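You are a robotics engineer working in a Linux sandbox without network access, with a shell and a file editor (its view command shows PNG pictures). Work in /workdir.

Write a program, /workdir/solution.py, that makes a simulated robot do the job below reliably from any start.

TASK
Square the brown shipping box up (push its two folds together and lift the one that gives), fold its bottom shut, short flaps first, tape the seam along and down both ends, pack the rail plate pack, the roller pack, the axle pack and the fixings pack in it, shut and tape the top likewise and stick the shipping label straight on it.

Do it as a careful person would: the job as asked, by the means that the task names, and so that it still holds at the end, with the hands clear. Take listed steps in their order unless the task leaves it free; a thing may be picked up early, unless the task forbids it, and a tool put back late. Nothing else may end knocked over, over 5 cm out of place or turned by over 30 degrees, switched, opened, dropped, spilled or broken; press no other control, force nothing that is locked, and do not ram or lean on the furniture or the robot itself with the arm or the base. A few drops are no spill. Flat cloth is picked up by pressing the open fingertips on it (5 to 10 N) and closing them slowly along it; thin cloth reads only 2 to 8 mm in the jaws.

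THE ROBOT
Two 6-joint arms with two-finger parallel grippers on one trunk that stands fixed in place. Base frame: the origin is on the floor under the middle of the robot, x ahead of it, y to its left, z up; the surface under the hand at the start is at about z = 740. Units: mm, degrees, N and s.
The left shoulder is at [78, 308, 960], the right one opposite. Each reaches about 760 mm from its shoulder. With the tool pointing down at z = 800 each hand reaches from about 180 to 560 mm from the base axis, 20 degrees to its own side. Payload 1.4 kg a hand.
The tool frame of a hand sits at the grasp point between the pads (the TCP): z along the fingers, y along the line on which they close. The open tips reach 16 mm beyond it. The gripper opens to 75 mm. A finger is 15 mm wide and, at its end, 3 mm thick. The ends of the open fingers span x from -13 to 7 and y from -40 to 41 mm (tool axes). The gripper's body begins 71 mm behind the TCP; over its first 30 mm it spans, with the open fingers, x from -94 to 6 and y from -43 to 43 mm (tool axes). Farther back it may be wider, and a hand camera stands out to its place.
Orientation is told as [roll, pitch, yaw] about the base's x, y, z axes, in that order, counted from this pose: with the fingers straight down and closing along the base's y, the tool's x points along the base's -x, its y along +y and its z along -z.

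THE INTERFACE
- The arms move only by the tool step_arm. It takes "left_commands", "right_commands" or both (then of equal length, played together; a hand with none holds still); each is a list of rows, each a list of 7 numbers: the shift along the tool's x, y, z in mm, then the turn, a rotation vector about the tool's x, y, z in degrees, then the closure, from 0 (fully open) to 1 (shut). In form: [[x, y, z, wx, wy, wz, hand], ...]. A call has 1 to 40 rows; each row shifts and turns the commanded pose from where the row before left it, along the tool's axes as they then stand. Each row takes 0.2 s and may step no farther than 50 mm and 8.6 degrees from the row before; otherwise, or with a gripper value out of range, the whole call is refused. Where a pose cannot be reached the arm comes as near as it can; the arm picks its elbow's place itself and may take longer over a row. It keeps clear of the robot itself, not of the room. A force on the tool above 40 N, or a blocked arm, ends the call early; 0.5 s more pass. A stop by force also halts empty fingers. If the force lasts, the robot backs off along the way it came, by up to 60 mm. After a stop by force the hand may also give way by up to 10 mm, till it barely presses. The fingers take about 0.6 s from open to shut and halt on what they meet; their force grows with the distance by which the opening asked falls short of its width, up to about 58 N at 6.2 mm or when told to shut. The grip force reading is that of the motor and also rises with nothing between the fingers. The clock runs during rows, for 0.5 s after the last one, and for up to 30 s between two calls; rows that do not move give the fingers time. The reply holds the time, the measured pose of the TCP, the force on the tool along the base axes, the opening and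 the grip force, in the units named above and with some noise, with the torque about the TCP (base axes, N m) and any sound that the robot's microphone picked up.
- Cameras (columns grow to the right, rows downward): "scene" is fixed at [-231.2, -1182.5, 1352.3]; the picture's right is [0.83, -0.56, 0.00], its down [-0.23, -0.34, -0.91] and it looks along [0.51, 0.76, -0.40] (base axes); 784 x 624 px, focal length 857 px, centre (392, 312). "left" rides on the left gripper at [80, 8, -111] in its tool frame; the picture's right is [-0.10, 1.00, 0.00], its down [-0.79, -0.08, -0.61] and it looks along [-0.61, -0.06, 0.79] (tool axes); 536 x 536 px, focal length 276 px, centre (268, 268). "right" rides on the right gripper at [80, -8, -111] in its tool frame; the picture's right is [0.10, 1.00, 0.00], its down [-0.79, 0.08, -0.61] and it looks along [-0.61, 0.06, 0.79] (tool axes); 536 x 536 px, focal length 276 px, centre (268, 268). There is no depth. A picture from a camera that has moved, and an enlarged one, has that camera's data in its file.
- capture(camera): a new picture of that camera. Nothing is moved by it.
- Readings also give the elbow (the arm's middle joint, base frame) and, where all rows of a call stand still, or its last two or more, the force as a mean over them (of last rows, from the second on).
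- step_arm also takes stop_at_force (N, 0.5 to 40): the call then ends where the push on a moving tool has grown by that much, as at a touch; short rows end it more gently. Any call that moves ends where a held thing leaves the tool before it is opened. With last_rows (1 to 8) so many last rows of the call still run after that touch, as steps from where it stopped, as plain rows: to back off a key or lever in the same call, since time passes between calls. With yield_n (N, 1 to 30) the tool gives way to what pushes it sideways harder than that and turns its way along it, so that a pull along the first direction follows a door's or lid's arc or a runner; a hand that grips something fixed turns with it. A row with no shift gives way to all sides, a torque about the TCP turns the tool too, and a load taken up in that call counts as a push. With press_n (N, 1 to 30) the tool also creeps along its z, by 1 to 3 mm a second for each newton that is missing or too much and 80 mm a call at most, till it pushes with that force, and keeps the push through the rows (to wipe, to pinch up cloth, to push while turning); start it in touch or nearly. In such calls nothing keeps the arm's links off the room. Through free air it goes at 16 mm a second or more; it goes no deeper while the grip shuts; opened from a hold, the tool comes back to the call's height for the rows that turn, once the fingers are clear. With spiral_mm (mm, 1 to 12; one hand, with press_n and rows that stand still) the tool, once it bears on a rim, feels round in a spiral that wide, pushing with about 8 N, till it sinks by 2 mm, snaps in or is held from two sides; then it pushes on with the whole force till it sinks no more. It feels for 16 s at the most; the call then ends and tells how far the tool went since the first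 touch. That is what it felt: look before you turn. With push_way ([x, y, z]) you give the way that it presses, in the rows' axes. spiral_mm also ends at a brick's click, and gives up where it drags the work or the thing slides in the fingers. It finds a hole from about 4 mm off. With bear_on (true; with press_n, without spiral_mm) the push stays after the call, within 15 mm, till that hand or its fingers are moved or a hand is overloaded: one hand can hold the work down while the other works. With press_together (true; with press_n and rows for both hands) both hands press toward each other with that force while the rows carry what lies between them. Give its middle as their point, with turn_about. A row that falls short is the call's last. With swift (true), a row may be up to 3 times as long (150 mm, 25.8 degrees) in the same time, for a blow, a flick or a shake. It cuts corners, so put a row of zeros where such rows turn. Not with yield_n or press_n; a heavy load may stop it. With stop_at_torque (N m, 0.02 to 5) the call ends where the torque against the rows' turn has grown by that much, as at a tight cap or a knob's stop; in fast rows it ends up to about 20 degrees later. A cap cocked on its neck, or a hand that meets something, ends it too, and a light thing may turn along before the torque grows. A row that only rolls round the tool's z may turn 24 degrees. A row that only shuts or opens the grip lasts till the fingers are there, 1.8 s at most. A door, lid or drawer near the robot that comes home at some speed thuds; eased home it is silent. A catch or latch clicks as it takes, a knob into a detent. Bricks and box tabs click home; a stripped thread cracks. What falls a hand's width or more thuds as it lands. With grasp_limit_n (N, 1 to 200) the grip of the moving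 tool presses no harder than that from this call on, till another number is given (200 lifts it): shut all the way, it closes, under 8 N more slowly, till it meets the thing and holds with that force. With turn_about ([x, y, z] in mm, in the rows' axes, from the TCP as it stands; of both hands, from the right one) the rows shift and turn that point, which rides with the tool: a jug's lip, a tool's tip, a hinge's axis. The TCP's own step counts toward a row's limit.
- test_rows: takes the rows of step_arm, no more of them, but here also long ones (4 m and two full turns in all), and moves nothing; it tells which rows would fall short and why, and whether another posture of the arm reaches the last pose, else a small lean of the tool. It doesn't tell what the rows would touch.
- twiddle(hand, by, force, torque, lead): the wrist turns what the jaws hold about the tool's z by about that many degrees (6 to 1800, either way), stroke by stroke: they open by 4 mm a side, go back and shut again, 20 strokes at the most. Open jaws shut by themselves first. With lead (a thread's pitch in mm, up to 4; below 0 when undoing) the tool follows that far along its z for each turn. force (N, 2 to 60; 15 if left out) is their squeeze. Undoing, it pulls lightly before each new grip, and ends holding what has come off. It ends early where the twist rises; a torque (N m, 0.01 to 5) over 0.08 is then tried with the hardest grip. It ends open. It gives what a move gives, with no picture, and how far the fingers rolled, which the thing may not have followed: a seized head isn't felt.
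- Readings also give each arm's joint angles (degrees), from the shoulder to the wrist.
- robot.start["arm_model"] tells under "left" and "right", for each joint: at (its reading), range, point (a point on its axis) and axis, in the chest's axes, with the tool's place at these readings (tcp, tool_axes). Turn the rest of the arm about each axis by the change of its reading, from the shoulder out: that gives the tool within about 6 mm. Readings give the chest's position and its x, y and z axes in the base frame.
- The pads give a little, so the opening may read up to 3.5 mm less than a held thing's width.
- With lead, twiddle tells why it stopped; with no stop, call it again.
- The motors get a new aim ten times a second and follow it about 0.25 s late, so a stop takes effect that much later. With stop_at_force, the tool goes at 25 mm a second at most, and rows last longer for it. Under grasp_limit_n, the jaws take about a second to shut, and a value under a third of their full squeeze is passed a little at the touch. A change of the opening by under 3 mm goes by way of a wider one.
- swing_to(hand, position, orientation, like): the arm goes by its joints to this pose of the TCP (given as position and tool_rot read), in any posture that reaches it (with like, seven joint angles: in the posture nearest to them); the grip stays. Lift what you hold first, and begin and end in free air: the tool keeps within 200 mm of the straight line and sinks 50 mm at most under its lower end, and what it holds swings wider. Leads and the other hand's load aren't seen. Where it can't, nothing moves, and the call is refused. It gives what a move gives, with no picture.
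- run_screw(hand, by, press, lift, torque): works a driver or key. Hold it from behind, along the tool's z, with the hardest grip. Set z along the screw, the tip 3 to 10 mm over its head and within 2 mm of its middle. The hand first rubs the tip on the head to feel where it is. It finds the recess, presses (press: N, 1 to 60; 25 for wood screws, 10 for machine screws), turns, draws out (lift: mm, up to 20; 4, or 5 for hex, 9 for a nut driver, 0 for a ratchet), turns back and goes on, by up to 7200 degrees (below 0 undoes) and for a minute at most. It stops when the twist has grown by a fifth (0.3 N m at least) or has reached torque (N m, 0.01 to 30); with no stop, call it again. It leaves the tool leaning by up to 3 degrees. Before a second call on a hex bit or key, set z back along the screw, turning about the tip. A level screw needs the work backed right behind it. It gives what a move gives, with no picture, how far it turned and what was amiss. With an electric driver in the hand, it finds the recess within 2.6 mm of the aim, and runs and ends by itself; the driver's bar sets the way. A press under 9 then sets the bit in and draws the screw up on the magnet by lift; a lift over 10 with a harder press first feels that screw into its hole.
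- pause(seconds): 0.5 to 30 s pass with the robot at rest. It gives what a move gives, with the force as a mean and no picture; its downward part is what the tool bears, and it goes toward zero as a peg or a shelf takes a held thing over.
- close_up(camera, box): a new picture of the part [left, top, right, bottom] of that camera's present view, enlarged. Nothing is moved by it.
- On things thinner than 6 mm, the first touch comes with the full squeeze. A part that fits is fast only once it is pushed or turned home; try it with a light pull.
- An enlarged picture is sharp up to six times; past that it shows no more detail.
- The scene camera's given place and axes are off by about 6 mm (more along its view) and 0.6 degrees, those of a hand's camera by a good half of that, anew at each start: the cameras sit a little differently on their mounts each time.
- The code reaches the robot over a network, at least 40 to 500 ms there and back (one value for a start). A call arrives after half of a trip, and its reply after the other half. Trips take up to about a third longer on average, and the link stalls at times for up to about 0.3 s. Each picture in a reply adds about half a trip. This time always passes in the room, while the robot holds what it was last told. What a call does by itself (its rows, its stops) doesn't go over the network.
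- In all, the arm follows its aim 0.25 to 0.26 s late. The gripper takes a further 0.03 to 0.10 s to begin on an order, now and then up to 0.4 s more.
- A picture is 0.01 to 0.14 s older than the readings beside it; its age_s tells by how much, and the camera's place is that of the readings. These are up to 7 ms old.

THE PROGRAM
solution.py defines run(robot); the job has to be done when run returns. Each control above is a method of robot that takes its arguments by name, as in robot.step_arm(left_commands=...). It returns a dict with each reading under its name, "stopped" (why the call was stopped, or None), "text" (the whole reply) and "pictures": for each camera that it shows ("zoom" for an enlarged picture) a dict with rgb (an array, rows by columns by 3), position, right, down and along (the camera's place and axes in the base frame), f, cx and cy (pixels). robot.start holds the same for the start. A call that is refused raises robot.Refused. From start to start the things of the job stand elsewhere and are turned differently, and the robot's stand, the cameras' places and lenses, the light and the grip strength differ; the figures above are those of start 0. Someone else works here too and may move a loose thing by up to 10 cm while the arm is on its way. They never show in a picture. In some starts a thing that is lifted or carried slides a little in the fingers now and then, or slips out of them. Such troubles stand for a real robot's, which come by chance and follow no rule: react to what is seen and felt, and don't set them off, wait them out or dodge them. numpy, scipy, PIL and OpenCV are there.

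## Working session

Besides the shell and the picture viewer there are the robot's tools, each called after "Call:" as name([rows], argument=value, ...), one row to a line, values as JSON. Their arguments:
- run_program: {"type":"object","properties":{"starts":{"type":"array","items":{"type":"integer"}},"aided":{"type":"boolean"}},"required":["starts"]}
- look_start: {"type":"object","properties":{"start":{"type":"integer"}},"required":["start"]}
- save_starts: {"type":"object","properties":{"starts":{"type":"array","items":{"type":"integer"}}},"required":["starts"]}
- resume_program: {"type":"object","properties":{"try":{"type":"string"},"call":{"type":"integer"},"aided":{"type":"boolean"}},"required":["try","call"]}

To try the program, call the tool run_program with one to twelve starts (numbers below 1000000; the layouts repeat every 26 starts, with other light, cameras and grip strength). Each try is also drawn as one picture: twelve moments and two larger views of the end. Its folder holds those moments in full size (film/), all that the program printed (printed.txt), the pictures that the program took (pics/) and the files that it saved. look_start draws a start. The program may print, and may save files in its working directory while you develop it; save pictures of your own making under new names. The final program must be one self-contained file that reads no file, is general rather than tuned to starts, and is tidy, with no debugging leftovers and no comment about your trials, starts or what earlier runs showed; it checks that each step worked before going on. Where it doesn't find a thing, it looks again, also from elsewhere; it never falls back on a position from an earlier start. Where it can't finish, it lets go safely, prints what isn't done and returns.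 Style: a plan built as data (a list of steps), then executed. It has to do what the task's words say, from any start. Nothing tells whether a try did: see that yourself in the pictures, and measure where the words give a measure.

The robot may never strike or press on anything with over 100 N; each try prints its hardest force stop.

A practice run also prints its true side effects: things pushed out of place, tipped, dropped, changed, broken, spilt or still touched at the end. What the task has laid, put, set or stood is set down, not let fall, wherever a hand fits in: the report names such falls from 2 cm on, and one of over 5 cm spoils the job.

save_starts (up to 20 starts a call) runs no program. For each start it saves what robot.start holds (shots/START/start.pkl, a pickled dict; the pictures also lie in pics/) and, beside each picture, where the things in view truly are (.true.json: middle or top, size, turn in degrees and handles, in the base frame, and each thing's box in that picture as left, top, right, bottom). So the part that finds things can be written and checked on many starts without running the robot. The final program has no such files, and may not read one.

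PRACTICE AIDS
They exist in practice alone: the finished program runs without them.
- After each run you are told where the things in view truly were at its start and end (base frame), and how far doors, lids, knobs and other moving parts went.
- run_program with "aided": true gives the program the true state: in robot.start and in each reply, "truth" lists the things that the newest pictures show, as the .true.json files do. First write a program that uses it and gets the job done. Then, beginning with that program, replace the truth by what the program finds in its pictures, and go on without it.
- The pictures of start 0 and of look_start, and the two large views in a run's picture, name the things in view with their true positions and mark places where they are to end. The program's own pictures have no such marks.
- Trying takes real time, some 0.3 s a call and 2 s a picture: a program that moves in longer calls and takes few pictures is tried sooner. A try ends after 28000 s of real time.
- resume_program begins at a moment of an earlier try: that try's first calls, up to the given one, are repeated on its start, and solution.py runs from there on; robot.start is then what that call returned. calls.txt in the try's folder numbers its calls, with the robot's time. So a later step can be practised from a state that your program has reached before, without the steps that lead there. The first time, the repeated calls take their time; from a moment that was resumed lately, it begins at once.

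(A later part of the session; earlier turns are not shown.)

```bash
cd /workdir && cat src/d_things.py src/e_sight.py src/f_eyes.py
```

```text
# ---------------------------------------------------------------- the things

CARD, FLAP = 3.5, 85.0
HALF_LENGTH, HALF_WIDTH, HALF_DEPTH = 120.0, 85.0, 50.7  # from the box's middle to its creases
END_WALL = HALF_LENGTH + CARD
# A flap: the way its wall faces, that wall's distance from the middle, half the flap's width, and how much lower it is creased.
FLAPS = {"left": (180, HALF_LENGTH, 82, CARD), "right": (0, HALF_LENGTH, 82, CARD),
         "far": (90, HALF_WIDTH, 117, 0), "near": (-90, HALF_WIDTH, 117, 0)}
FLAT_ENDS = (-HALF_LENGTH - 2, HALF_LENGTH + 2 * HALF_WIDTH)
PACKS = {"rail plate": vec(155, 43, 28), "roller": vec(82, 44, 30), "axle": vec(74, 40, 22), "fixings": vec(70, 46, 34)}
LABEL, LABEL_HEIGHT = vec(114, 76), 75.0
GUN_HEIGHT = 29.0
GUN_BALLS = np.array([(0, 0, 15, 13), (0, 0, -15, 13), (-35, 15, 0, 28), (-80, 60, 0, 32), (-104, 85, 0, 32),
                      (-128, 60, 0, 32), (-104, 35, 0, 32), (-230, 36, 0, 18), (-275, 36, 0, 18)], float)


class Box:
    """The box. Its frame lies on the table under its middle, x along it to the right and y away from the robot.

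    Turns counts how often it has been rolled away from the robot by a quarter turn. The upper flaps are those on top or,
    while it lies on a wall, those toward the robot; 0 is open and 90 shut. Skew is how far its walls fall short of square.
    """

    def __init__(self, frame, turns=0, upper=None, lower=None, skew=0.0):
        self.frame, self.turns, self.lying, self.skew = frame, turns, turns % 2 == 0, skew
        self.upper, self.lower = dict(upper or dict.fromkeys(FLAPS, 0.0)), dict(lower or dict.fromkeys(FLAPS, 0.0))

    def moved(self, frame, tumbled=False):
        if tumbled and not self.lying:
            return Box(frame, self.turns + 1, self.lower, self.upper, -self.skew)
        return Box(frame, self.turns + tumbled, self.upper, self.lower, self.skew)

    @property
    def height(self):
        return HALF_WIDTH * cos(self.skew) + CARD if self.lying else HALF_DEPTH + (1.5 if self.lower["near"] > 45 else FLAP)

    @property
    def top(self):
        return self.height + HALF_DEPTH + CARD

    @property
    def middle(self):
        return self.frame @ pose(self.height * EZ, turn(EX, 90 * self.lying))

    @property
    def base(self):
        """The frame under the wall on which it lies."""
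        return self.frame @ pose(-HALF_WIDTH * sin(self.skew) * EX)

    def flap(self, name, angle, lower=False):
        """The frame of a flap: on its crease, with x out of its outer face and z toward its edge."""
        facing, distance, _, drop = FLAPS[name]
        end = self.middle @ pose(rot=turn(EX, 180 * lower)) @ pose((HALF_DEPTH - drop) * EZ, turn(EZ, facing))
        skewed = turn(EZ, self.skew if lower else -self.skew)
        return end @ (pose(distance * EX, skewed) if drop else pose(distance * skewed @ EX)) @ pose(rot=turn(EY, -angle))

    def blocks(self, **angles):
        blocks = []
        for name, (_, _, half, drop) in FLAPS.items():
            blocks.append(block(self.flap(name, 0), (0, -half - 6, drop - 2 * HALF_DEPTH), (CARD, half + 6, drop)))
            for frame in (self.flap(name, angles.get(name, self.upper[name])), self.flap(name, self.lower[name], lower=True)):
                blocks.append(block(frame, (0, -half, 0), (CARD, half, FLAP)))
        return blocks

    def hull(self):
        """Balls of no size all over it, in the frame of its middle."""
        local = apply(inverse(self.middle), np.vstack(corners(self.blocks())))
        return speckle(block(np.eye(4), local.min(axis=0), local.max(axis=0)))


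def tube(base, angle):
    """The box lying on a wall, with its short walls raised by an angle."""
    return Box(base @ pose(HALF_WIDTH * cos(angle) * EX), skew=90 - max(angle, 2))


class Scene:
    """Where the things were last seen or put; doubts are other states in which the box may have been left.

    A pack's frame is its middle, with x along it; the gun's is its roller, with x toward the nose and y toward the blade;
    the feeder's lies under its label, with x along that; the instruction board's is the middle of its foot.
    """

    def __init__(self):
        self.front_edge = self.left_edge = self.box = self.gun = self.gun_home = self.feeder = self.board = None
        self.packs, self.packed, self.doubts = {}, {}, []

    def on_table(self, x, y):
        return (x > self.front_edge) & (y < self.left_edge)

    def fixtures(self):
        return [block(self.feeder, (-34, -60, 0), (86, 60, LABEL_HEIGHT)),
                block(self.board @ pose(rot=turn(EY, 27)), (-3, -215, -60), (170, 215, 305))]

    def blocks(self, *without):
        """What stands in the arms' way."""
        things = {"table": [TABLE_BLOCK], "fixtures": STAND_BLOCKS + self.fixtures(),
                  "label": [block(self.feeder, (*-LABEL / 2, LABEL_HEIGHT - 2), (*LABEL / 2, LABEL_HEIGHT + 1))],
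                  **{name: [(frame, PACKS[name] / 2)] for name, frame in self.packs.items()}}
        if self.gun is not None:
            things["gun"] = [block(self.gun, (-160, -12, -GUN_HEIGHT), (12, 114, GUN_HEIGHT)), block(self.gun, (-290, 26, -16), (-160, 46, 16))]
        if self.box is not None:
            things["box"] = self.box.blocks()
        return [each for name, blocks in things.items() if name not in without for each in blocks]


# ---------------------------------------------------------------- pictures

# A colour: its hue and how far that may stray, its least and most saturation, and the mix of red, green and blue that brings it out.
COLOURS = {"card": (34, 9, 0.25, 0.68, (1, 0, -1)), "rail plate": (222, 14, 0.33, 1, (-1, 0, 1)), "roller": (22, 6, 0.45, 1, (1, 0, -1)),
           "axle": (134, 22, 0.24, 1, (-1.4, 2, -0.6)), "fixings": (47, 7, 0.45, 1, (0.5, 0.5, -1)), "gun": (2, 11, 0.4, 1, (1, -1, 0)),
           "tape": (31, 9, 0.52, 1, (1, 0, -1)), "white": (0, 999, -1, 0.22, (0, 0, 0.6))}
CUBE = np.array([(x, y, z) for x in (-1, 1) for y in (-1, 1) for z in (-1, 1)], float)
MAP_STEP = 4.0
MAP_X, MAP_Y = np.meshgrid(np.arange(120, 984, MAP_STEP), np.arange(-840, 600, MAP_STEP))


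def corners(blocks):
    return [apply(frame, CUBE * half) for frame, half in blocks]


def camera_axes(right, down, along):
    u, _, v = np.linalg.svd(np.column_stack([right, down, along]))
    return u @ v


class Picture:
    """A picture with true colours, the arm that took it, its camera's given and true pose, and the balls of the arms as they stood."""

    def __init__(self, data, cast, arm, balls):
        self.raw, self.arm, self.balls = data["rgb"], arm, balls
        self.given = self.camera = pose(data["position"], camera_axes(data["right"], data["down"], data["along"]))
        self.focal, self.centre, self.size = data["f"], vec(data["cx"], data["cy"]) - 0.5, vec(*self.raw.shape[1::-1])
        self.balance(cast)

    def balance(self, cast):
        self.rgb, self.masks = self.raw / np.float32(cast), {}
        self.hsv = cv2.cvtColor(cv2.GaussianBlur(self.rgb, (0, 0), 0.8), cv2.COLOR_RGB2HSV)

    def project(self, points):
        local = apply(inverse(self.camera), points)
        return local[..., :2] / np.maximum(local[..., 2:], 1) * self.focal + self.centre, local[..., 2]

    def sees(self, points, blocks=()):
        """Which points lie in the picture and are hidden neither by the robot nor by blocks."""
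        pixels, depth = self.project(points)
        seen = (depth > 20) & np.all((pixels > 3) & (pixels < self.size - 4), axis=1)
        eye = self.camera[:3, 3]
        rays, balls = points - eye, self.balls[np.linalg.norm(self.balls[:, :3] - eye, axis=1) > 65]
        centres, lengths = balls[:, :3] - eye, np.sum(rays ** 2, axis=1)[:, None]
        dots = rays @ centres.T
        shares = np.clip(dots / lengths, 0, 1)
        seen &= np.all(np.sum(centres ** 2, axis=1) - 2 * shares * dots + shares ** 2 * lengths > (balls[:, 3] + 7) ** 2, axis=1)
        for frame, half in [*blocks, *STAND_BLOCKS]:
            start, way = apply(inverse(frame), eye), rays @ frame[:3, :3] + 1e-9
            near, far = np.sort([(-half - start) / way, (half - start) / way], axis=0)
            seen &= np.maximum(near.max(axis=1), 0) > np.minimum(far.min(axis=1), 1)
        return seen

    def colours(self, points, blocks=()):
        """The colours at those of some points that it shows."""
        return sample(self.rgb, self.project(points)[0])[self.sees(points, blocks)]

    def mask(self, colour):
        if colour not in self.masks:
            hue, stray, least, most, _ = COLOURS[colour]
            hues, saturation, value = cv2.split(self.hsv)
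            fits = (np.abs(wrap(hues - hue)) < stray) & (saturation > least) & (saturation <= most)
            self.masks[colour] = (fits & (value > (70 if colour == "white" else 22))).astype(np.float32)
        return self.masks[colour]

    def filled(self, colour):
        """The patches of a colour with whatever they enclose."""
        mask = self.mask(colour).astype(np.uint8)
        for patch in cv2.findContours(mask, cv2.RETR_EXTERNAL, cv2.CHAIN_APPROX_SIMPLE)[0]:
            cv2.fillConvexPoly(mask, cv2.convexHull(patch), 1)
        return mask.astype(np.float32)


def sample(image, pixels):
    grid = np.clip(pixels, -9, 9999).astype(np.float32).reshape(len(pixels), -1, 2)
    return cv2.remap(image, grid, None, cv2.INTER_LINEAR, borderMode=cv2.BORDER_REPLICATE).reshape(pixels.shape[:-1] + image.shape[2:])


def top_view(pictures, layer, height, blocks=()):
    """The mean of what the pictures show on a level above the table, as a map; not a number where none shows anything."""
    points = np.dstack([MAP_X, MAP_Y, np.full(MAP_X.shape, TABLE + height)])
    sparse, total, count = points[1::3, 1::3], 0.0, 0.0
    for picture in pictures:
        seen = np.kron(picture.sees(sparse.reshape(-1, 3), blocks).reshape(sparse.shape[:2]), np.ones((3, 3)))
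        rays = points - picture.camera[:3, 3]
        weight = seen * np.maximum(-rays[..., 2], 0) ** 2 / np.sum(rays ** 2, axis=2)
        total, count = total + weight * sample(layer(picture), picture.project(points)[0]), count + weight
    return total / np.where(count > 0.01, count, np.nan)


def match(view, inside, outside, yaws, allowed=True):
    """The frame on the table where a map is highest within each of some rectangles and lowest in others round them."""
    half = int(np.max(np.abs(outside)) * 1.42 / MAP_STEP) + 1
    x, y = np.meshgrid(*[np.arange(-half, half + 1) * MAP_STEP] * 2)
    layers, best = np.dstack([np.nan_to_num(view), np.isfinite(view)]).astype(np.float32), (-1.0, np.eye(4))

    def mean(area):
        total, seen = cv2.split(cv2.filter2D(layers, -1, np.float32(area / area.sum()), borderType=cv2.BORDER_CONSTANT))
        return total / np.where(seen > 0.4, seen, np.nan), seen

    for yaw in yaws:
        u, v = x * cos(yaw) + y * sin(yaw), y * cos(yaw) - x * sin(yaw)
        within, around = (np.array([(u > a) & (v > b) & (u < c) & (v < d) for a, b, c, d in areas]) for areas in (inside, outside))
        high, seen = np.min([mean(area) for area in within], axis=0)
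        contrast = np.nan_to_num(high - mean(around.any(axis=0) & ~within.any(axis=0))[0]) * (1 + seen) * allowed
        at = np.unravel_index(np.argmax(contrast), contrast.shape)
        if contrast[at] > best[0]:
            best = contrast[at], flat_pose(MAP_X[at], MAP_Y[at], TABLE, yaw)
    return best[1]


class Outline:
    """Points along the outline of some convex solids in a picture, and the edges of a colour found near them."""

    def __init__(self, picture, colour, solids, reach, blocks, lone):
        self.picture = picture
        pixels, depth = picture.project(np.vstack(solids))
        cover, marks, first = np.zeros(picture.rgb.shape[:2], np.uint8), [], 0
        for solid in solids if depth.min() > 20 else []:
            ring = first + cv2.convexHull(np.float32(pixels[first:first + len(solid)]), returnPoints=False).ravel()
            cv2.fillConvexPoly(cover, np.int32(np.round(pixels[ring])), 1)
            for a, b in zip(ring, np.roll(ring, -1)):
                count = round(norm(solid[a - first] - solid[b - first]) / 8)
                marks += [(a, b, (k + 0.5) / count) for k in range(count)]
            first += len(solid)
        marks = np.reshape(marks, (-1, 3))
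        self.ends, self.shares = marks[:, :2].astype(int), marks[:, 2:]
        self.normals = (pixels[self.ends[:, 1]] - pixels[self.ends[:, 0]])[:, ::-1] * (1, -1)
        self.normals /= np.linalg.norm(self.normals, axis=1)[:, None] + 1e-9
        points = self.points(solids)
        self.edges, depth = picture.project(points)
        self.scale, self.expected = depth / picture.focal, 0
        if len(marks):
            self.keep(picture.sees(points, blocks) & (sample(cover, self.edges + 2.5 * self.normals) == 0))
            self.expected = len(self.edges)
        if self.expected:
            self.seek(colour, reach, lone)

    def points(self, solids):
        ends = np.vstack(solids)[self.ends]
        return ends[:, 0] + self.shares * (ends[:, 1] - ends[:, 0])

    def keep(self, which):
        self.ends, self.shares, self.normals, self.edges, self.scale = (
            values[which] for values in (self.ends, self.shares, self.normals, self.edges, self.scale))

    def seek(self, colour, reach, lone):
        """Moves each point across the outline to where the colour falls off; lone tells that it does not go on beyond."""
        reaches = np.maximum(reach / self.scale, 2.5)[:, None]
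        steps = np.arange(-int(min(reaches.max(), 120)) - 4, int(min(reaches.max(), 120)) + 4.1, 0.5)
        lines, aside = self.edges[:, None] + steps[:, None] * self.normals[:, None], (self.normals[:, ::-1] * (1, -1))[:, None]
        rgb, mask = (np.mean([sample(image, lines + k * aside) for k in (-2, -1, 0, 1, 2)], axis=0)
                     for image in (self.picture.rgb, self.picture.mask(colour)))
        key = rgb @ COLOURS[colour][4]
        fall = sum(np.roll(key, k, axis=1) - np.roll(key, -k, axis=1) for k in (1, 2)) / 2
        merit = fall * np.roll(mask, 5, axis=1) * (1 - 0.75 * lone * np.roll(mask, -6, axis=1)) * np.clip(2 - 2 * (steps / reaches) ** 2, 0, 1)
        best = np.argmax(merit, axis=1)[:, None]
        peak = np.take_along_axis(fall, best, axis=1)
        weights = np.maximum(fall - 0.5 * peak, 0) * (np.abs(steps - steps[best]) < 2.1) + 1e-9
        self.edges = self.edges + self.normals * (weights @ steps / weights.sum(axis=1))[:, None]
        self.keep((peak[:, 0] > 6) & (merit.max(axis=1) > 2.5))

    def misfit(self, solids):
        return np.sum((self.picture.project(self.points(solids))[0] - self.edges) * self.normals, axis=1) * self.scale


def fit(pictures, colour, shape, guess, spread, reaches, blocks=(), lone=True):
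    """Adjusts the numbers that make a shape till its outline lies on the edges of its colour.

    Gives the numbers, the share of the outline that is borne out, and how unsure each number is."""
    guess, spread = np.array(guess, float), np.array(spread, float)
    change = np.zeros(len(guess))

    def misfits(change):
        solids = shape(guess + change * spread)
        return np.concatenate([[]] + [outline.misfit(solids) for outline in outlines])

    for reach in reaches:
        outlines = [Outline(picture, colour, shape(guess + change * spread), reach, blocks, lone) for picture in pictures]
        grain = np.maximum(np.concatenate([[]] + [outline.scale for outline in outlines]), 1)
        off, step = misfits(change), np.zeros(len(guess))
        slopes = np.column_stack([(misfits(change + 0.01 * axis) - off) * 100 for axis in np.eye(len(guess))])
        for _ in range(8):
            weights = 1 / (1 + ((off + slopes @ step) / np.maximum(reach / 4, grain)) ** 2) / (4 * grain ** 2 + reach ** 2 / 4)
            firmness = (slopes.T * weights) @ slopes + np.eye(len(guess))
            step = -np.linalg.solve(firmness, (slopes.T * weights) @ off + change)
        change += step
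    borne = np.sum(np.abs(misfits(change)) < 1.5 + grain) / max(12, sum(outline.expected for outline in outlines))
    return guess + change * spread, borne, spread * np.sqrt(np.diag(np.linalg.inv(firmness)))


# ---------------------------------------------------------------- the cameras

ARM_ERRORS = (0.5, 0.5, 0.5, 3, 3, 3, 10, 5, 4, 0.4, 0.5, 0.01, 2.5, 2.5, 5, 0.35, 0.35, 0.25)  # their usual sizes
MOUNTS = {name: pose((80.3, -8.1 * side, -110.5), camera_axes((0.098 * side, 0.995, 0), (-0.787, 0.077 * side, -0.612), (-0.609, 0.06 * side, 0.791)))
          for name, side in (("left", -1), ("right", 1))}
CAMERA_ERRORS = (6, 6, 12, 0.6, 0.6, 0.6)
CARD_COLOUR = (160, 133, 97)


def camera_name(arm):
    return arm.side if arm else "scene"


def colour_cast(rgb):
    smooth = cv2.GaussianBlur(rgb.astype(np.float32), (0, 0), 1)
    grey = smooth.mean(axis=2)
    pale = (smooth.min(axis=2) > 0.68 * smooth.max(axis=2)) & (grey > 70) & (smooth.max(axis=2) < 250)
    return np.median(smooth[pale] / grey[pale][:, None], axis=0)


class Eyes:
    """Takes pictures and knows from where."""

    def __init__(self, rig):
        self.rig, self.first = rig, rig.robot.start["pictures"]
        self.casts = {name: colour_cast(data["rgb"]) for name, data in self.first.items()}
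        self.errors = np.zeros(6)

    def locate(self, picture):
        """Sets where a picture was truly taken from."""
        arm = picture.arm
        if arm is None:
            picture.camera = picture.given @ small_pose(self.errors)
        else:
            tool = arm.against_load(arm.true_pose(picture.given @ inverse(MOUNTS[arm.side])), -FLEX)
            picture.camera = tool @ MOUNTS[arm.side] @ small_pose(arm.errors[12:])
        return picture

    def picture(self, data, arm):
        balls = np.vstack([each.shape(self.rig.at(each))[0][:ARM_COUNT] for each in self.rig.arms])
        return self.locate(Picture(data, self.casts[camera_name(arm)], arm, balls))

    def shoot(self, arm=None, window=None):
        """A picture by an arm's camera or the fixed one, or of a window in its view."""
        robot, name = self.rig.robot, camera_name(arm)
        reply = robot.capture(camera=name) if window is None else robot.close_up(camera=name, box=[int(edge) for edge in window])
        return self.picture(next(iter(reply["pictures"].values())), arm)

    def look(self, points, margin=40.0, cameras=None):
        """Enlarged pictures by all the cameras that have some points in view."""
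        pictures = []
        for arm in cameras or (None, *self.rig.arms):
            view = self.picture(self.first[camera_name(arm)], arm)
            if arm:
                view.camera = self.rig.at(arm) @ MOUNTS[arm.side]
            pixels, depth = view.project(points)
            if view.sees(points).mean() > 0.2 and depth.min() > 25:
                low, high = np.maximum(pixels.min(axis=0), 0), np.minimum(pixels.max(axis=0), view.size)
                half = view.size / 2 * max(0.25, *((high - low + 2 * margin * view.focal / depth.mean()) / view.size))
                middle = np.clip((low + high) / 2, half, view.size - half)
                pictures.append(self.shoot(arm, (*(middle - half), *(middle + half)) if half[0] < 0.4 * view.size[0] else None))
        return pictures


def flat_shape(numbers):
    """The panels of the flat box's upper layer."""
    frame, out = flat_pose(*numbers[:2], TABLE, numbers[2]), HALF_DEPTH + FLAP
    panels = [(-120.7, 50, -48, 48), (50, 290, -48, 48), (-117, 47, -out, out), (53, 286.3, -out, out)]
    return apply(frame, [[(u, v, ramp(u, (-120, 50), (7, 13.5))) for u in panel[:2] for v in panel[2:]] for panel in panels])


def place_of(frame):
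    return vec(*frame[:2, 3], heading(frame[:3, 0]))


def spot_flat(pictures):
    view = top_view(pictures, lambda picture: picture.mask("card"), 11)
    return match(view, [(-120, -135, 290, 135)], [(-160, -175, 330, 175)], range(-150, -29, 4))


def calibrate(eyes, pictures):
    """Finds the errors of the arms and cameras, and the flat box, from many pictures of it."""

    def shape(numbers):
        for arm, errors in zip(eyes.rig.arms, (numbers[3:21], numbers[21:39])):
            arm.set_errors(errors)
        eyes.errors = numbers[39:]
        for picture in pictures:
            eyes.locate(picture)
        return flat_shape(numbers)

    guess = (*place_of(spot_flat(pictures)), *USUAL_ERRORS, *USUAL_ERRORS, *np.zeros(6))
    spread = (30, 30, 6, *ARM_ERRORS, *ARM_ERRORS, *CAMERA_ERRORS)
    numbers, borne, _ = fit(pictures, "card", shape, guess, spread, (70, 50, 35, 24, 14, 8, 5, 3, 3), lone=False)
    if borne < 0.7:
        return None
    flat = flat_pose(*numbers[:2], TABLE, numbers[2])
    card = apply(flat, [(u, v, 11) for u in range(-100, 280, 20) for v in range(-120, 121, 20)])
    for name in eyes.casts:
        own = [picture for picture in pictures if camera_name(picture.arm) == name]
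        colours = np.vstack([picture.colours(card) for picture in own])
        if len(colours) > 20:
            eyes.casts[name] *= np.median(colours, axis=0) / CARD_COLOUR
        for picture in own:
            picture.balance(eyes.casts[name])
    return flat
```

```bash
cd /workdir && cat src/g_find.py src/h_look.py src/j_packs.py
```

```text
# ---------------------------------------------------------------- finding the things

RING = np.array([(cos(angle), sin(angle), 0) for angle in range(0, 360, 15)])
GUN_RED = [vec(-103, 62, 25) + 36.2 * RING, vec(-226, 36, 0) + CUBE * (64, 9.5, 15.5)]  # its hub and its handle


def fit_on_table(pictures, colour, solids, guesses, blocks, reaches=(14, 7, 4, 3), least=0.45):
    """Shifts and turns frames on their level till the solids in them fit the pictures.

    Gives the best, with a liking for upright ones, or None if none fits."""
    best = None
    for guess in (guess for guess in guesses if guess is not None):

        def placed(numbers, frame=guess):
            return pose(frame[:3, 3] + (*numbers[:2], 0), turn(EZ, numbers[2]) @ frame[:3, :3])

        liking = 0.8 + 0.2 * guess[2, 2]
        if least > 0.86 * liking:
            break
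        numbers, borne, unsure = fit(pictures, colour, lambda numbers: [apply(placed(numbers), solid) for solid in solids],
                                     (0, 0, 0), (15, 15, 15), reaches, blocks)
        if borne * liking > least and max(unsure) < 4:
            best, least = placed(numbers), borne * liking
    return best


def find_in_hand(picture, colour, solids, grip):
    """The tool's pose in the frame of what it holds, which may have slid or swung between the pads; None if that is not there."""
    tool = picture.camera @ inverse(MOUNTS[picture.arm.side] @ small_pose(picture.arm.errors[12:]))

    def shape(six):
        return [apply(tool @ small_pose(six) @ inverse(grip), solid) for solid in solids]

    fits = [fit([picture], colour, shape, (0, 0, 0, 0, swing, 0), (8, 1, 4, 1, 10, 1), (16, 8, 4, 3)) for swing in (0, -25, 25)]
    six, borne, _ = max(fits, key=lambda found: found[1] - abs(found[0][4]) / 300)
    return grip @ inverse(small_pose(six)) if borne > 0.45 else None


def find_flat(pictures, blocks, last):
    return fit_on_table(pictures, "card", flat_shape((0, 0, 0)) - TABLE * EZ, (last, spot_flat(pictures)), blocks, least=0.65)


def find_pack(pictures, name, blocks, last, area):
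    """Finds a pack that lies flat or on its side."""

    def guesses():
        yield last
        for roll in (0, 90):
            half = np.abs(turn(EX, roll) @ PACKS[name]) / 2
            view = np.fmin(*(top_view(pictures, lambda picture: picture.filled(name), share * half[2], blocks) for share in (0.3, 1.7)))
            frame = match(view, [(*-half[:2], *half[:2])], [(*-half[:2] - 20, *half[:2] + 20)], range(0, 180, 10), area)
            yield from (frame @ pose(half[2] * EZ, turn(EZ, yaw) @ turn(EX, roll)) for yaw in (0, 35, -35, 70, -70))

    return fit_on_table(pictures, name, [CUBE * PACKS[name] / 2], guesses(), blocks, (20, 12, 6, 4, 3))


def find_gun(pictures, blocks, last, area):
    view = top_view(pictures, lambda picture: picture.mask("gun"), 48, blocks)
    frame = match(view, [(49, -2, 103, 52), (-110, -12, 18, 12)], [(20, -30, 132, 78), (-130, -40, 30, 40)], range(-180, 180, 8), area)
    return fit_on_table(pictures, "gun", GUN_RED, (last, frame @ pose((180, -36, GUN_HEIGHT))), blocks, (20, 12, 6, 4, 3))


def fit_box(pictures, box, blocks):
    """The box, with its skew and half-open flaps, that fits the pictures near a guess, and the share of its outline that they bear out."""
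    ajar = [name for name, angle in box.upper.items() if 5 < angle < 85]

    def state(numbers):
        return Box(flat_pose(*numbers[:2], TABLE, numbers[2]), box.turns, {**box.upper, **dict(zip(ajar, numbers[4:]))}, box.lower, numbers[3])

    numbers, borne, unsure = fit(pictures, "card", lambda numbers: corners(state(numbers).blocks()),
                                 (*place_of(box.frame), box.skew, *(box.upper[name] for name in ajar)),
                                 (30, 30, 10, 1 if box.turns else 8, *[10] * len(ajar)), (50, 32, 20, 10, 5, 3), blocks)
    return state(numbers), borne * (max(unsure[:3]) < 2)


def find_box(pictures, guesses, blocks):
    """Tries some guesses where they are, then wherever the pictures show most card."""
    flats, guesses = [guess for guess in guesses if guess.skew > 85], [guess for guess in guesses if guess.skew <= 85]
    box, borne = max([(None, 0)] + [fit_box(pictures, guess, blocks) for guess in guesses], key=lambda found: found[1])
    base = find_flat(pictures, blocks, flats[0].base) if flats and borne < 0.7 else None
    if base is not None:
        return tube(base, 0)
    for guess in guesses if borne < 0.7 else ():
        half, yaw = np.abs(apply(inverse(guess.frame), np.vstack(corners(guess.blocks())))).max(axis=0)[:2], place_of(guess.frame)[2]
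        view = np.minimum(*(top_view(pictures, lambda picture: picture.mask("card"), share * guess.height, blocks) for share in (0.2, 1.8)))
        frame = match(view, [(*-half, *half)], [(*-half - 30, *half + 30)], yaw + np.arange(-40, 41, 8))
        box, borne = max((box, borne), fit_box(pictures, guess.moved(frame), blocks), key=lambda found: found[1])
    return box if borne > 0.55 else None


def brightness(picture):
    return np.log(picture.hsv[..., 2] + 10)


def find_feeder(pictures):
    """Finds the white label on the dark feeder."""
    frame = match(top_view(pictures, brightness, LABEL_HEIGHT), [(*-LABEL / 2, *LABEL / 2)], [(-30, -58, 82, 58)], range(-72, 73, 6))
    return fit_on_table(pictures, "white", [CUBE[::2] * (*LABEL / 2, 0) + LABEL_HEIGHT * EZ], [frame], (), (8, 5, 3, 3))


def bare_table(picture):
    """Where a picture has the table's cool grey."""
    smooth = cv2.GaussianBlur(picture.rgb, (0, 0), 1.5)
    tint = (smooth[..., 2] - smooth[..., 0]) / (smooth.mean(axis=2) + 10)
    return np.float32((tint > 0.025) & (tint < 0.2) & (smooth[..., 1] > 85))


def find_board(table, flat):
    """Finds the foot of the instruction board, behind the box."""
    behind = (MAP_X > flat[0, 3] + 140) & (np.abs(MAP_Y - apply(flat, HALF_WIDTH * EX)[1]) < 200)
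    return match(-table, [(0, -210, 50, 210)], [(-24, -210, 0, 210)], range(-30, 31, 3), behind)


def find_table_edges(table):
    """The table's front and left edge."""
    bare = np.nan_to_num(table) > 0.6
    front = MAP_X[0][np.argmax(bare.mean(axis=0) > 0.25)]
    return front, MAP_Y[::-1, 0][np.argmax(bare[::-1, (MAP_X[0] > front) & (MAP_X[0] < front + 300)].mean(axis=1) > 0.6)]


# ---------------------------------------------------------------- looking

# Joint angles. Those of the survey differ enough to show up the errors of all joints; the lookouts are high above everything.
SURVEY = {"left": [(-30, 42, 52, 76, -39, 103), (-65, 25, 109, 19, 28, 95), (-26, 28, 129, -53, -37, 83),
                   (-49, -20, 148, -15, 14, 22), (-32, 25, 136, -57, -67, -65), (-52, 47, 55, 58, -10, -72)],
          "right": [(-28, 41, 74, 80, 28, -53), (-69, -7, 147, -1, 65, -95), (-33, 26, 113, 53, 58, 98),
                    (43, -16, 97, 79, -29, 102), (56, -6, 147, 9, -51, 89), (51, 30, 97, 71, -46, -94)]}
LOOKOUTS = {"left": [(-8, 0, 75, 84, 0, 0), (-35, -10, 80, 76, 0, 0), (5, 12, 70, 70, -40, 60)],
            "right": [(-25, 0, 75, 84, 0, 0), (15, -10, 80, 76, 0, 0), (-50, 25, 70, 55, 45, -60)]}
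# Where things may stand before they have been seen.
UNSEEN = STAND_BLOCKS + [block(np.eye(4), (130, -1500, 0), (1500, 1500, 830)), block(np.eye(4), (615, -1500, 0), (1500, 1500, 1020)),
                         block(np.eye(4), (-500, 560, 0), (1500, 1500, 2000))]


def lookout(arm, number=0):
    return arm.tool(LOOKOUTS[arm.side][number] + arm.errors[:6])


def views(job, first):
    """Some pictures, then ever more new ones: from where the cameras are, and from the lookouts."""
    yield first
    yield [job.eyes.shoot(arm) for arm in (None, *job.rig.arms)]
    pictures = []
    for number in range(len(LOOKOUTS["left"])):
        for arm in job.rig.arms:
            job.rig.travel(arm, lookout(arm, number), UNSEEN if job.scene.feeder is None else job.scene.blocks(arm.load.name))
        pictures += [job.eyes.shoot(arm) for arm in (None, *job.rig.arms)]
        yield pictures


def seek(job, name, first, finder):
    for pictures in views(job, first):
        found = finder(pictures)
        if found is not None:
            return found
    raise Trouble("the %s is not to be seen" % name)


def close_look(job, blocks):
    return job.eyes.look(np.vstack([speckle(each) for each in blocks])[:, :3])


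def see_pack(job, name, pictures=None):
    scene = job.scene
    last = scene.packs.get(name, np.eye(4))
    found = seek(job, name + " pack", pictures or close_look(job, [(last, PACKS[name] / 2)]),
                 lambda pictures: find_pack(pictures, name, scene.blocks(name, "table"), last, scene.on_table(MAP_X, MAP_Y)))
    scene.packs[name] = found @ pose(rot=turn(EZ, 180 * (found[:3, 0] @ last[:3, 0] < 0)))


def see_gun(job, pictures=None):
    scene = job.scene
    scene.gun = seek(job, "tape gun", pictures or job.eyes.look(apply(scene.gun, np.vstack(GUN_RED))),
                     lambda pictures: find_gun(pictures, scene.blocks("gun", "table"), scene.gun, scene.on_table(MAP_X, MAP_Y)))


def see_box(job, pictures=None):
    scene = job.scene
    scene.box = seek(job, "box", pictures or close_look(job, scene.box.blocks()),
                     lambda pictures: find_box(pictures, (scene.box, *scene.doubts), scene.blocks("box", "table")))
    scene.doubts = []
    return scene.box


def expect_box(job):
    """Makes sure that the box still is as it was."""
    last = job.scene.box
    if strayed(last.frame, see_box(job).frame, 12, 5):
        raise Trouble("the box is no longer where it was")
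    return job.scene.box


def survey(job):
    """Looks at the table from many sides, which tells the errors of the arms and cameras and where everything is."""
    rig, eyes, scene = job.rig, job.eyes, job.scene
    for arm in rig.arms:
        rig.travel(arm, lookout(arm), UNSEEN, 0)
    pictures = [eyes.shoot()]
    for arm in rig.arms:
        for joints in SURVEY[arm.side] + LOOKOUTS[arm.side][:1]:
            rig.travel(arm, arm.tool(vec(*joints)), UNSEEN)
            pictures.append(eyes.shoot(arm))
    pictures.append(eyes.shoot())
    flat = calibrate(eyes, pictures)
    rig.aim = {arm: arm.true_pose(command) for arm, command in rig.command.items()}
    if flat is None:
        raise Trouble("the flat box is not to be seen")
    table = top_view(pictures, bare_table, 0)
    scene.box, scene.board, (scene.front_edge, scene.left_edge) = tube(flat, 0), find_board(table, flat), find_table_edges(table)
    scene.feeder = seek(job, "label", pictures, find_feeder)
    see_gun(job, pictures)
    for name in PACKS:
        see_pack(job, name, pictures)
    scene.gun_home = scene.gun


# ---------------------------------------------------------------- the packs
# They wait on the left, clear of the work, and go into the middle of the box in two stacks, which leaves the short flaps room to bend.

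STACKS = {"rail plate": (27, None), "roller": (-27, None), "axle": (-27, "roller"), "fixings": (27, "rail plate")}
WAITING_LINE, HOVER = 150.0, 52.0


def pack_grip(name, flip, tilt, shift=0.0, lean=0.0):
    """The tool's pose, in a pack's frame, when it holds the pack across its width."""
    tips = (shift, 0, 8 + 26 * abs(sin(lean)) - PACKS[name][2] / 2)
    return pose(rot=turn(EZ, 180 * flip)) @ tip_at(tips, turn(EX, lean) @ turn(EY, -tilt) @ TOOL_DOWN)


def pack_load(name, grip):
    length, _, height = PACKS[name]
    return Load(name, grip, 1.2, balls=[(x * (length - height) / 2, y, 0, height / 2) for x in (-1, -0.5, 0, 0.5, 1) for y in (-8, 8)])


def pick_cases(scene, name, tool):
    return [(shifted(tool, up * EZ), scene.blocks(name)) for up in (0, HOVER)]


def any_grip(job, name):
    """An arm and a grip with which a pack can be taken where it lies, and the room that they have."""
    frame, found = job.scene.packs[name], []
    for arm in job.rig.arms:
        for flip in (0, 1):
            numbers, room = best_posture(arm, lambda *numbers: pick_cases(job.scene, name, frame @ pack_grip(name, flip, *numbers)),
                                         [(-15, 8, 48), (-8, 0, 8), (-12, 0, 12)], PACKS[name][1] + 20, tries=40)
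            found.append((arm, pack_grip(name, flip, *numbers), room))
    return max(found, key=lambda way: way[2] + 25 * (way[0] is job.rig.left))


def take_pack(job, name, arm, grip):
    rig, scene = job.rig, job.scene
    last, width = scene.packs[name], PACKS[name][1]
    rig.travel(arm, shifted(last @ grip, HOVER * EZ), scene.blocks(), width + 24)
    see_pack(job, name)
    if strayed(last, scene.packs[name], 15, 12):
        raise Trouble("the %s pack is no longer where it was" % name)
    tool = scene.packs[name] @ grip
    arm.opening = max(width + vec(24, 18, 12), key=lambda opening: min(5, clearances(arm.shape(tool, opening)[0][:12], scene.blocks(name, "table")).min()))
    rig.move({arm: shifted(tool, 32 * EZ)}, rest=1)
    rig.move({arm: rig.settle(arm, shifted(tool, 32 * EZ)) @ tool}, rest=1)
    if abs(rig.grip(arm, 45) + 2 - width) > 6:
        raise Trouble("the fingers have missed the %s pack" % name)
    along, _, up = (inverse(scene.packs[name]) @ rig.at(arm))[:3, 3]
    arm.load = pack_load(name, pose((along, grip[1, 3], up), tool_axes(grip[:3, 2] * (1, 0, 1), EY * grip[1, 1])))
    rig.move({arm: shifted(tool, HOVER * EZ)}, rest=1)


def check_pack_in_hand(job, arm):
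    name = arm.load.name
    grip = find_in_hand(job.eyes.shoot(arm), name, [CUBE * PACKS[name] / 2], arm.load.grip)
    if grip is None:
        raise Trouble("the %s pack has slipped" % name)
    arm.load = pack_load(name, grip)


def release_pack(job, arm, place):
    """Sets the pack down at a place just under it."""
    rig, width = job.rig, PACKS[arm.load.name][1]
    tool = place @ arm.load.grip
    rig.move({arm: shifted(tool, 10 * EZ)}, rest=1)
    tool = rig.settle(arm, shifted(tool, 10 * EZ)) @ tool
    rig.move({arm: shifted(tool, -2 * EZ)}, speed=60, rest=1)
    arm.load = Load()
    rig.move({arm: tool})
    rig.jaws(arm, width + 11)


def waiting_place(job, name, arm, grip):
    """The free place farthest from the work where an arm can put a pack, and the left one can take it again."""
    scene, left = job.scene, job.rig.left

    def needs(frame, half):
        fingers = [(x, side * (half[1] + 12), 0, 9) for x in (-14, 0, 14) for side in (-1, 1)]
        return moved_balls(frame, np.vstack([speckle((np.eye(4), half * (1, 1, 0))) + (0, 0, 0, 7), fingers]))

    half, blocks, places = PACKS[name] / 2, scene.blocks(name, "table"), []
    others = np.vstack([(0, 0, 0, 0)] + [needs(frame, PACKS[other] / 2) for other, frame in scene.packs.items() if other != name])
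    for x, y, skew in itertools.product(range(240, 600, 14), range(0, int(scene.left_edge) - 25, 14), (0, -20, 20, -45, 45)):
        out = vec(x, y) - ARM_BASE["left"][:2]
        place = flat_pose(x, y, TABLE + half[2], heading(out) + skew)
        outline = apply(place, CUBE * half)
        if outline[:, 0].min() > scene.front_edge + 12 and outline[:, 1].max() < min(scene.left_edge - 14, 400):
            places.append((min(outline[:, 1].min(), WAITING_LINE + 15) + 0.08 * y - 0.08 * abs(norm(out) - 330) - 0.2 * abs(skew), place))
    for _, place in sorted(places, key=lambda pair: -pair[0]):
        if min(clearances(others, [(place, half)]).min(), clearances(needs(place, half), blocks).min()) > 2:
            for turned in (place, place @ pose(rot=turn(EZ, 180))):
                if min(posture_room(each, pick_cases(scene, name, tool), 70) for each, tool in ((arm, turned @ grip), (left, place @ pack_grip(name, 0, 14)))) > 6:
                    return turned
    raise Trouble("there is no free place for the %s pack" % name)


def set_pack_aside(job, name):
    rig, scene = job.rig, job.scene
    arm, grip, room = any_grip(job, name)
    if room < -4:
        raise Trouble("no hand can take the %s pack" % name)
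    place = waiting_place(job, name, arm, grip)
    take_pack(job, name, arm, grip)
    rig.travel(arm, shifted(place @ arm.load.grip, HOVER * EZ), scene.blocks(name))
    scene.packs[name] = place
    check_pack_in_hand(job, arm)
    release_pack(job, arm, place)
    rig.move({arm: shifted(rig.aim[arm], HOVER * EZ)}, rest=1)
    see_pack(job, name)


def clear_work_place(job):
    """Moves the packs that lie where the box and the hands will have to go."""
    scene = job.scene
    for _ in range(2 * len(PACKS)):
        names = [name for name in PACKS if name in scene.packs and apply(scene.packs[name], CUBE * PACKS[name] / 2)[:, 1].min() < WAITING_LINE - 12]
        if not names:
            return
        set_pack_aside(job, next((name for name in names if any_grip(job, name)[2] > 4), names[0]))


def put_in_box(job, name):
    rig, scene, left = job.rig, job.scene, job.rig.left
    across, under = STACKS[name]
    size, floor = PACKS[name], 2 * CARD + (PACKS[under][2] if under else 0)

    def lowering(share, grip, lean, lean_x, lean_y):
        high = ramp(share, (0.3, 1), (0, 1))
        point = (-2, across * ramp(share, (0.2, 0.6), (1, 0.4)), size[2] / 2 + floor + share * (scene.box.top + FLAP + 28 - floor))
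        return scene.box.frame @ pose(point, from_rotvec((lean + high * (lean_y - lean), high * lean_x, 0))) @ grip

    blocks = scene.blocks(name)
    tilt, shift, *leans = choose(left, lambda tilt, shift, *leans: [(lowering(share, pack_grip(name, 0, tilt, shift), *leans), blocks) for share in (0, 1, 0.3, 0.65)],
                                 [(0, 10, 18), (-5, 3, 16), (-10, 0, 10), (-25, 0, 10), (-10, 0, 25)], size[1] + 12)

    def room(flip):
        return posture_room(left, pick_cases(scene, name, scene.packs[name] @ pack_grip(name, flip, tilt, shift)), size[1] + 20)

    if max(room(0), room(1)) < 2:
        set_pack_aside(job, name)
    flip = max((0, 1), key=room)
    scene.packs[name] = scene.packs[name] @ pose(rot=turn(EZ, 180 * flip))
    take_pack(job, name, left, pack_grip(name, 0, tilt, shift))
    rig.travel(left, lowering(1, left.load.grip, *leans), blocks)
    check_pack_in_hand(job, left)
    see_box(job)
    grip, place = left.load.grip, lowering(0, np.eye(4), *leans)
    rig.move({left: [lowering(share, grip, *leans) for share in (1, 0.8, 0.6, 0.3)]})
    release_pack(job, left, place)
    del scene.packs[name]
    scene.packed[name] = place
    rig.move({left: [lowering(share, grip, *leans) for share in (0.15, 0.3, 0.6, 0.8, 1)]}, speed=150, rest=1)
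    if fit_on_table([job.eyes.shoot(left)], name, [CUBE * size / 2], [place], scene.blocks("table"), least=0.3) is None:
        raise Trouble("the %s pack is not in its place in the box" % name)
```

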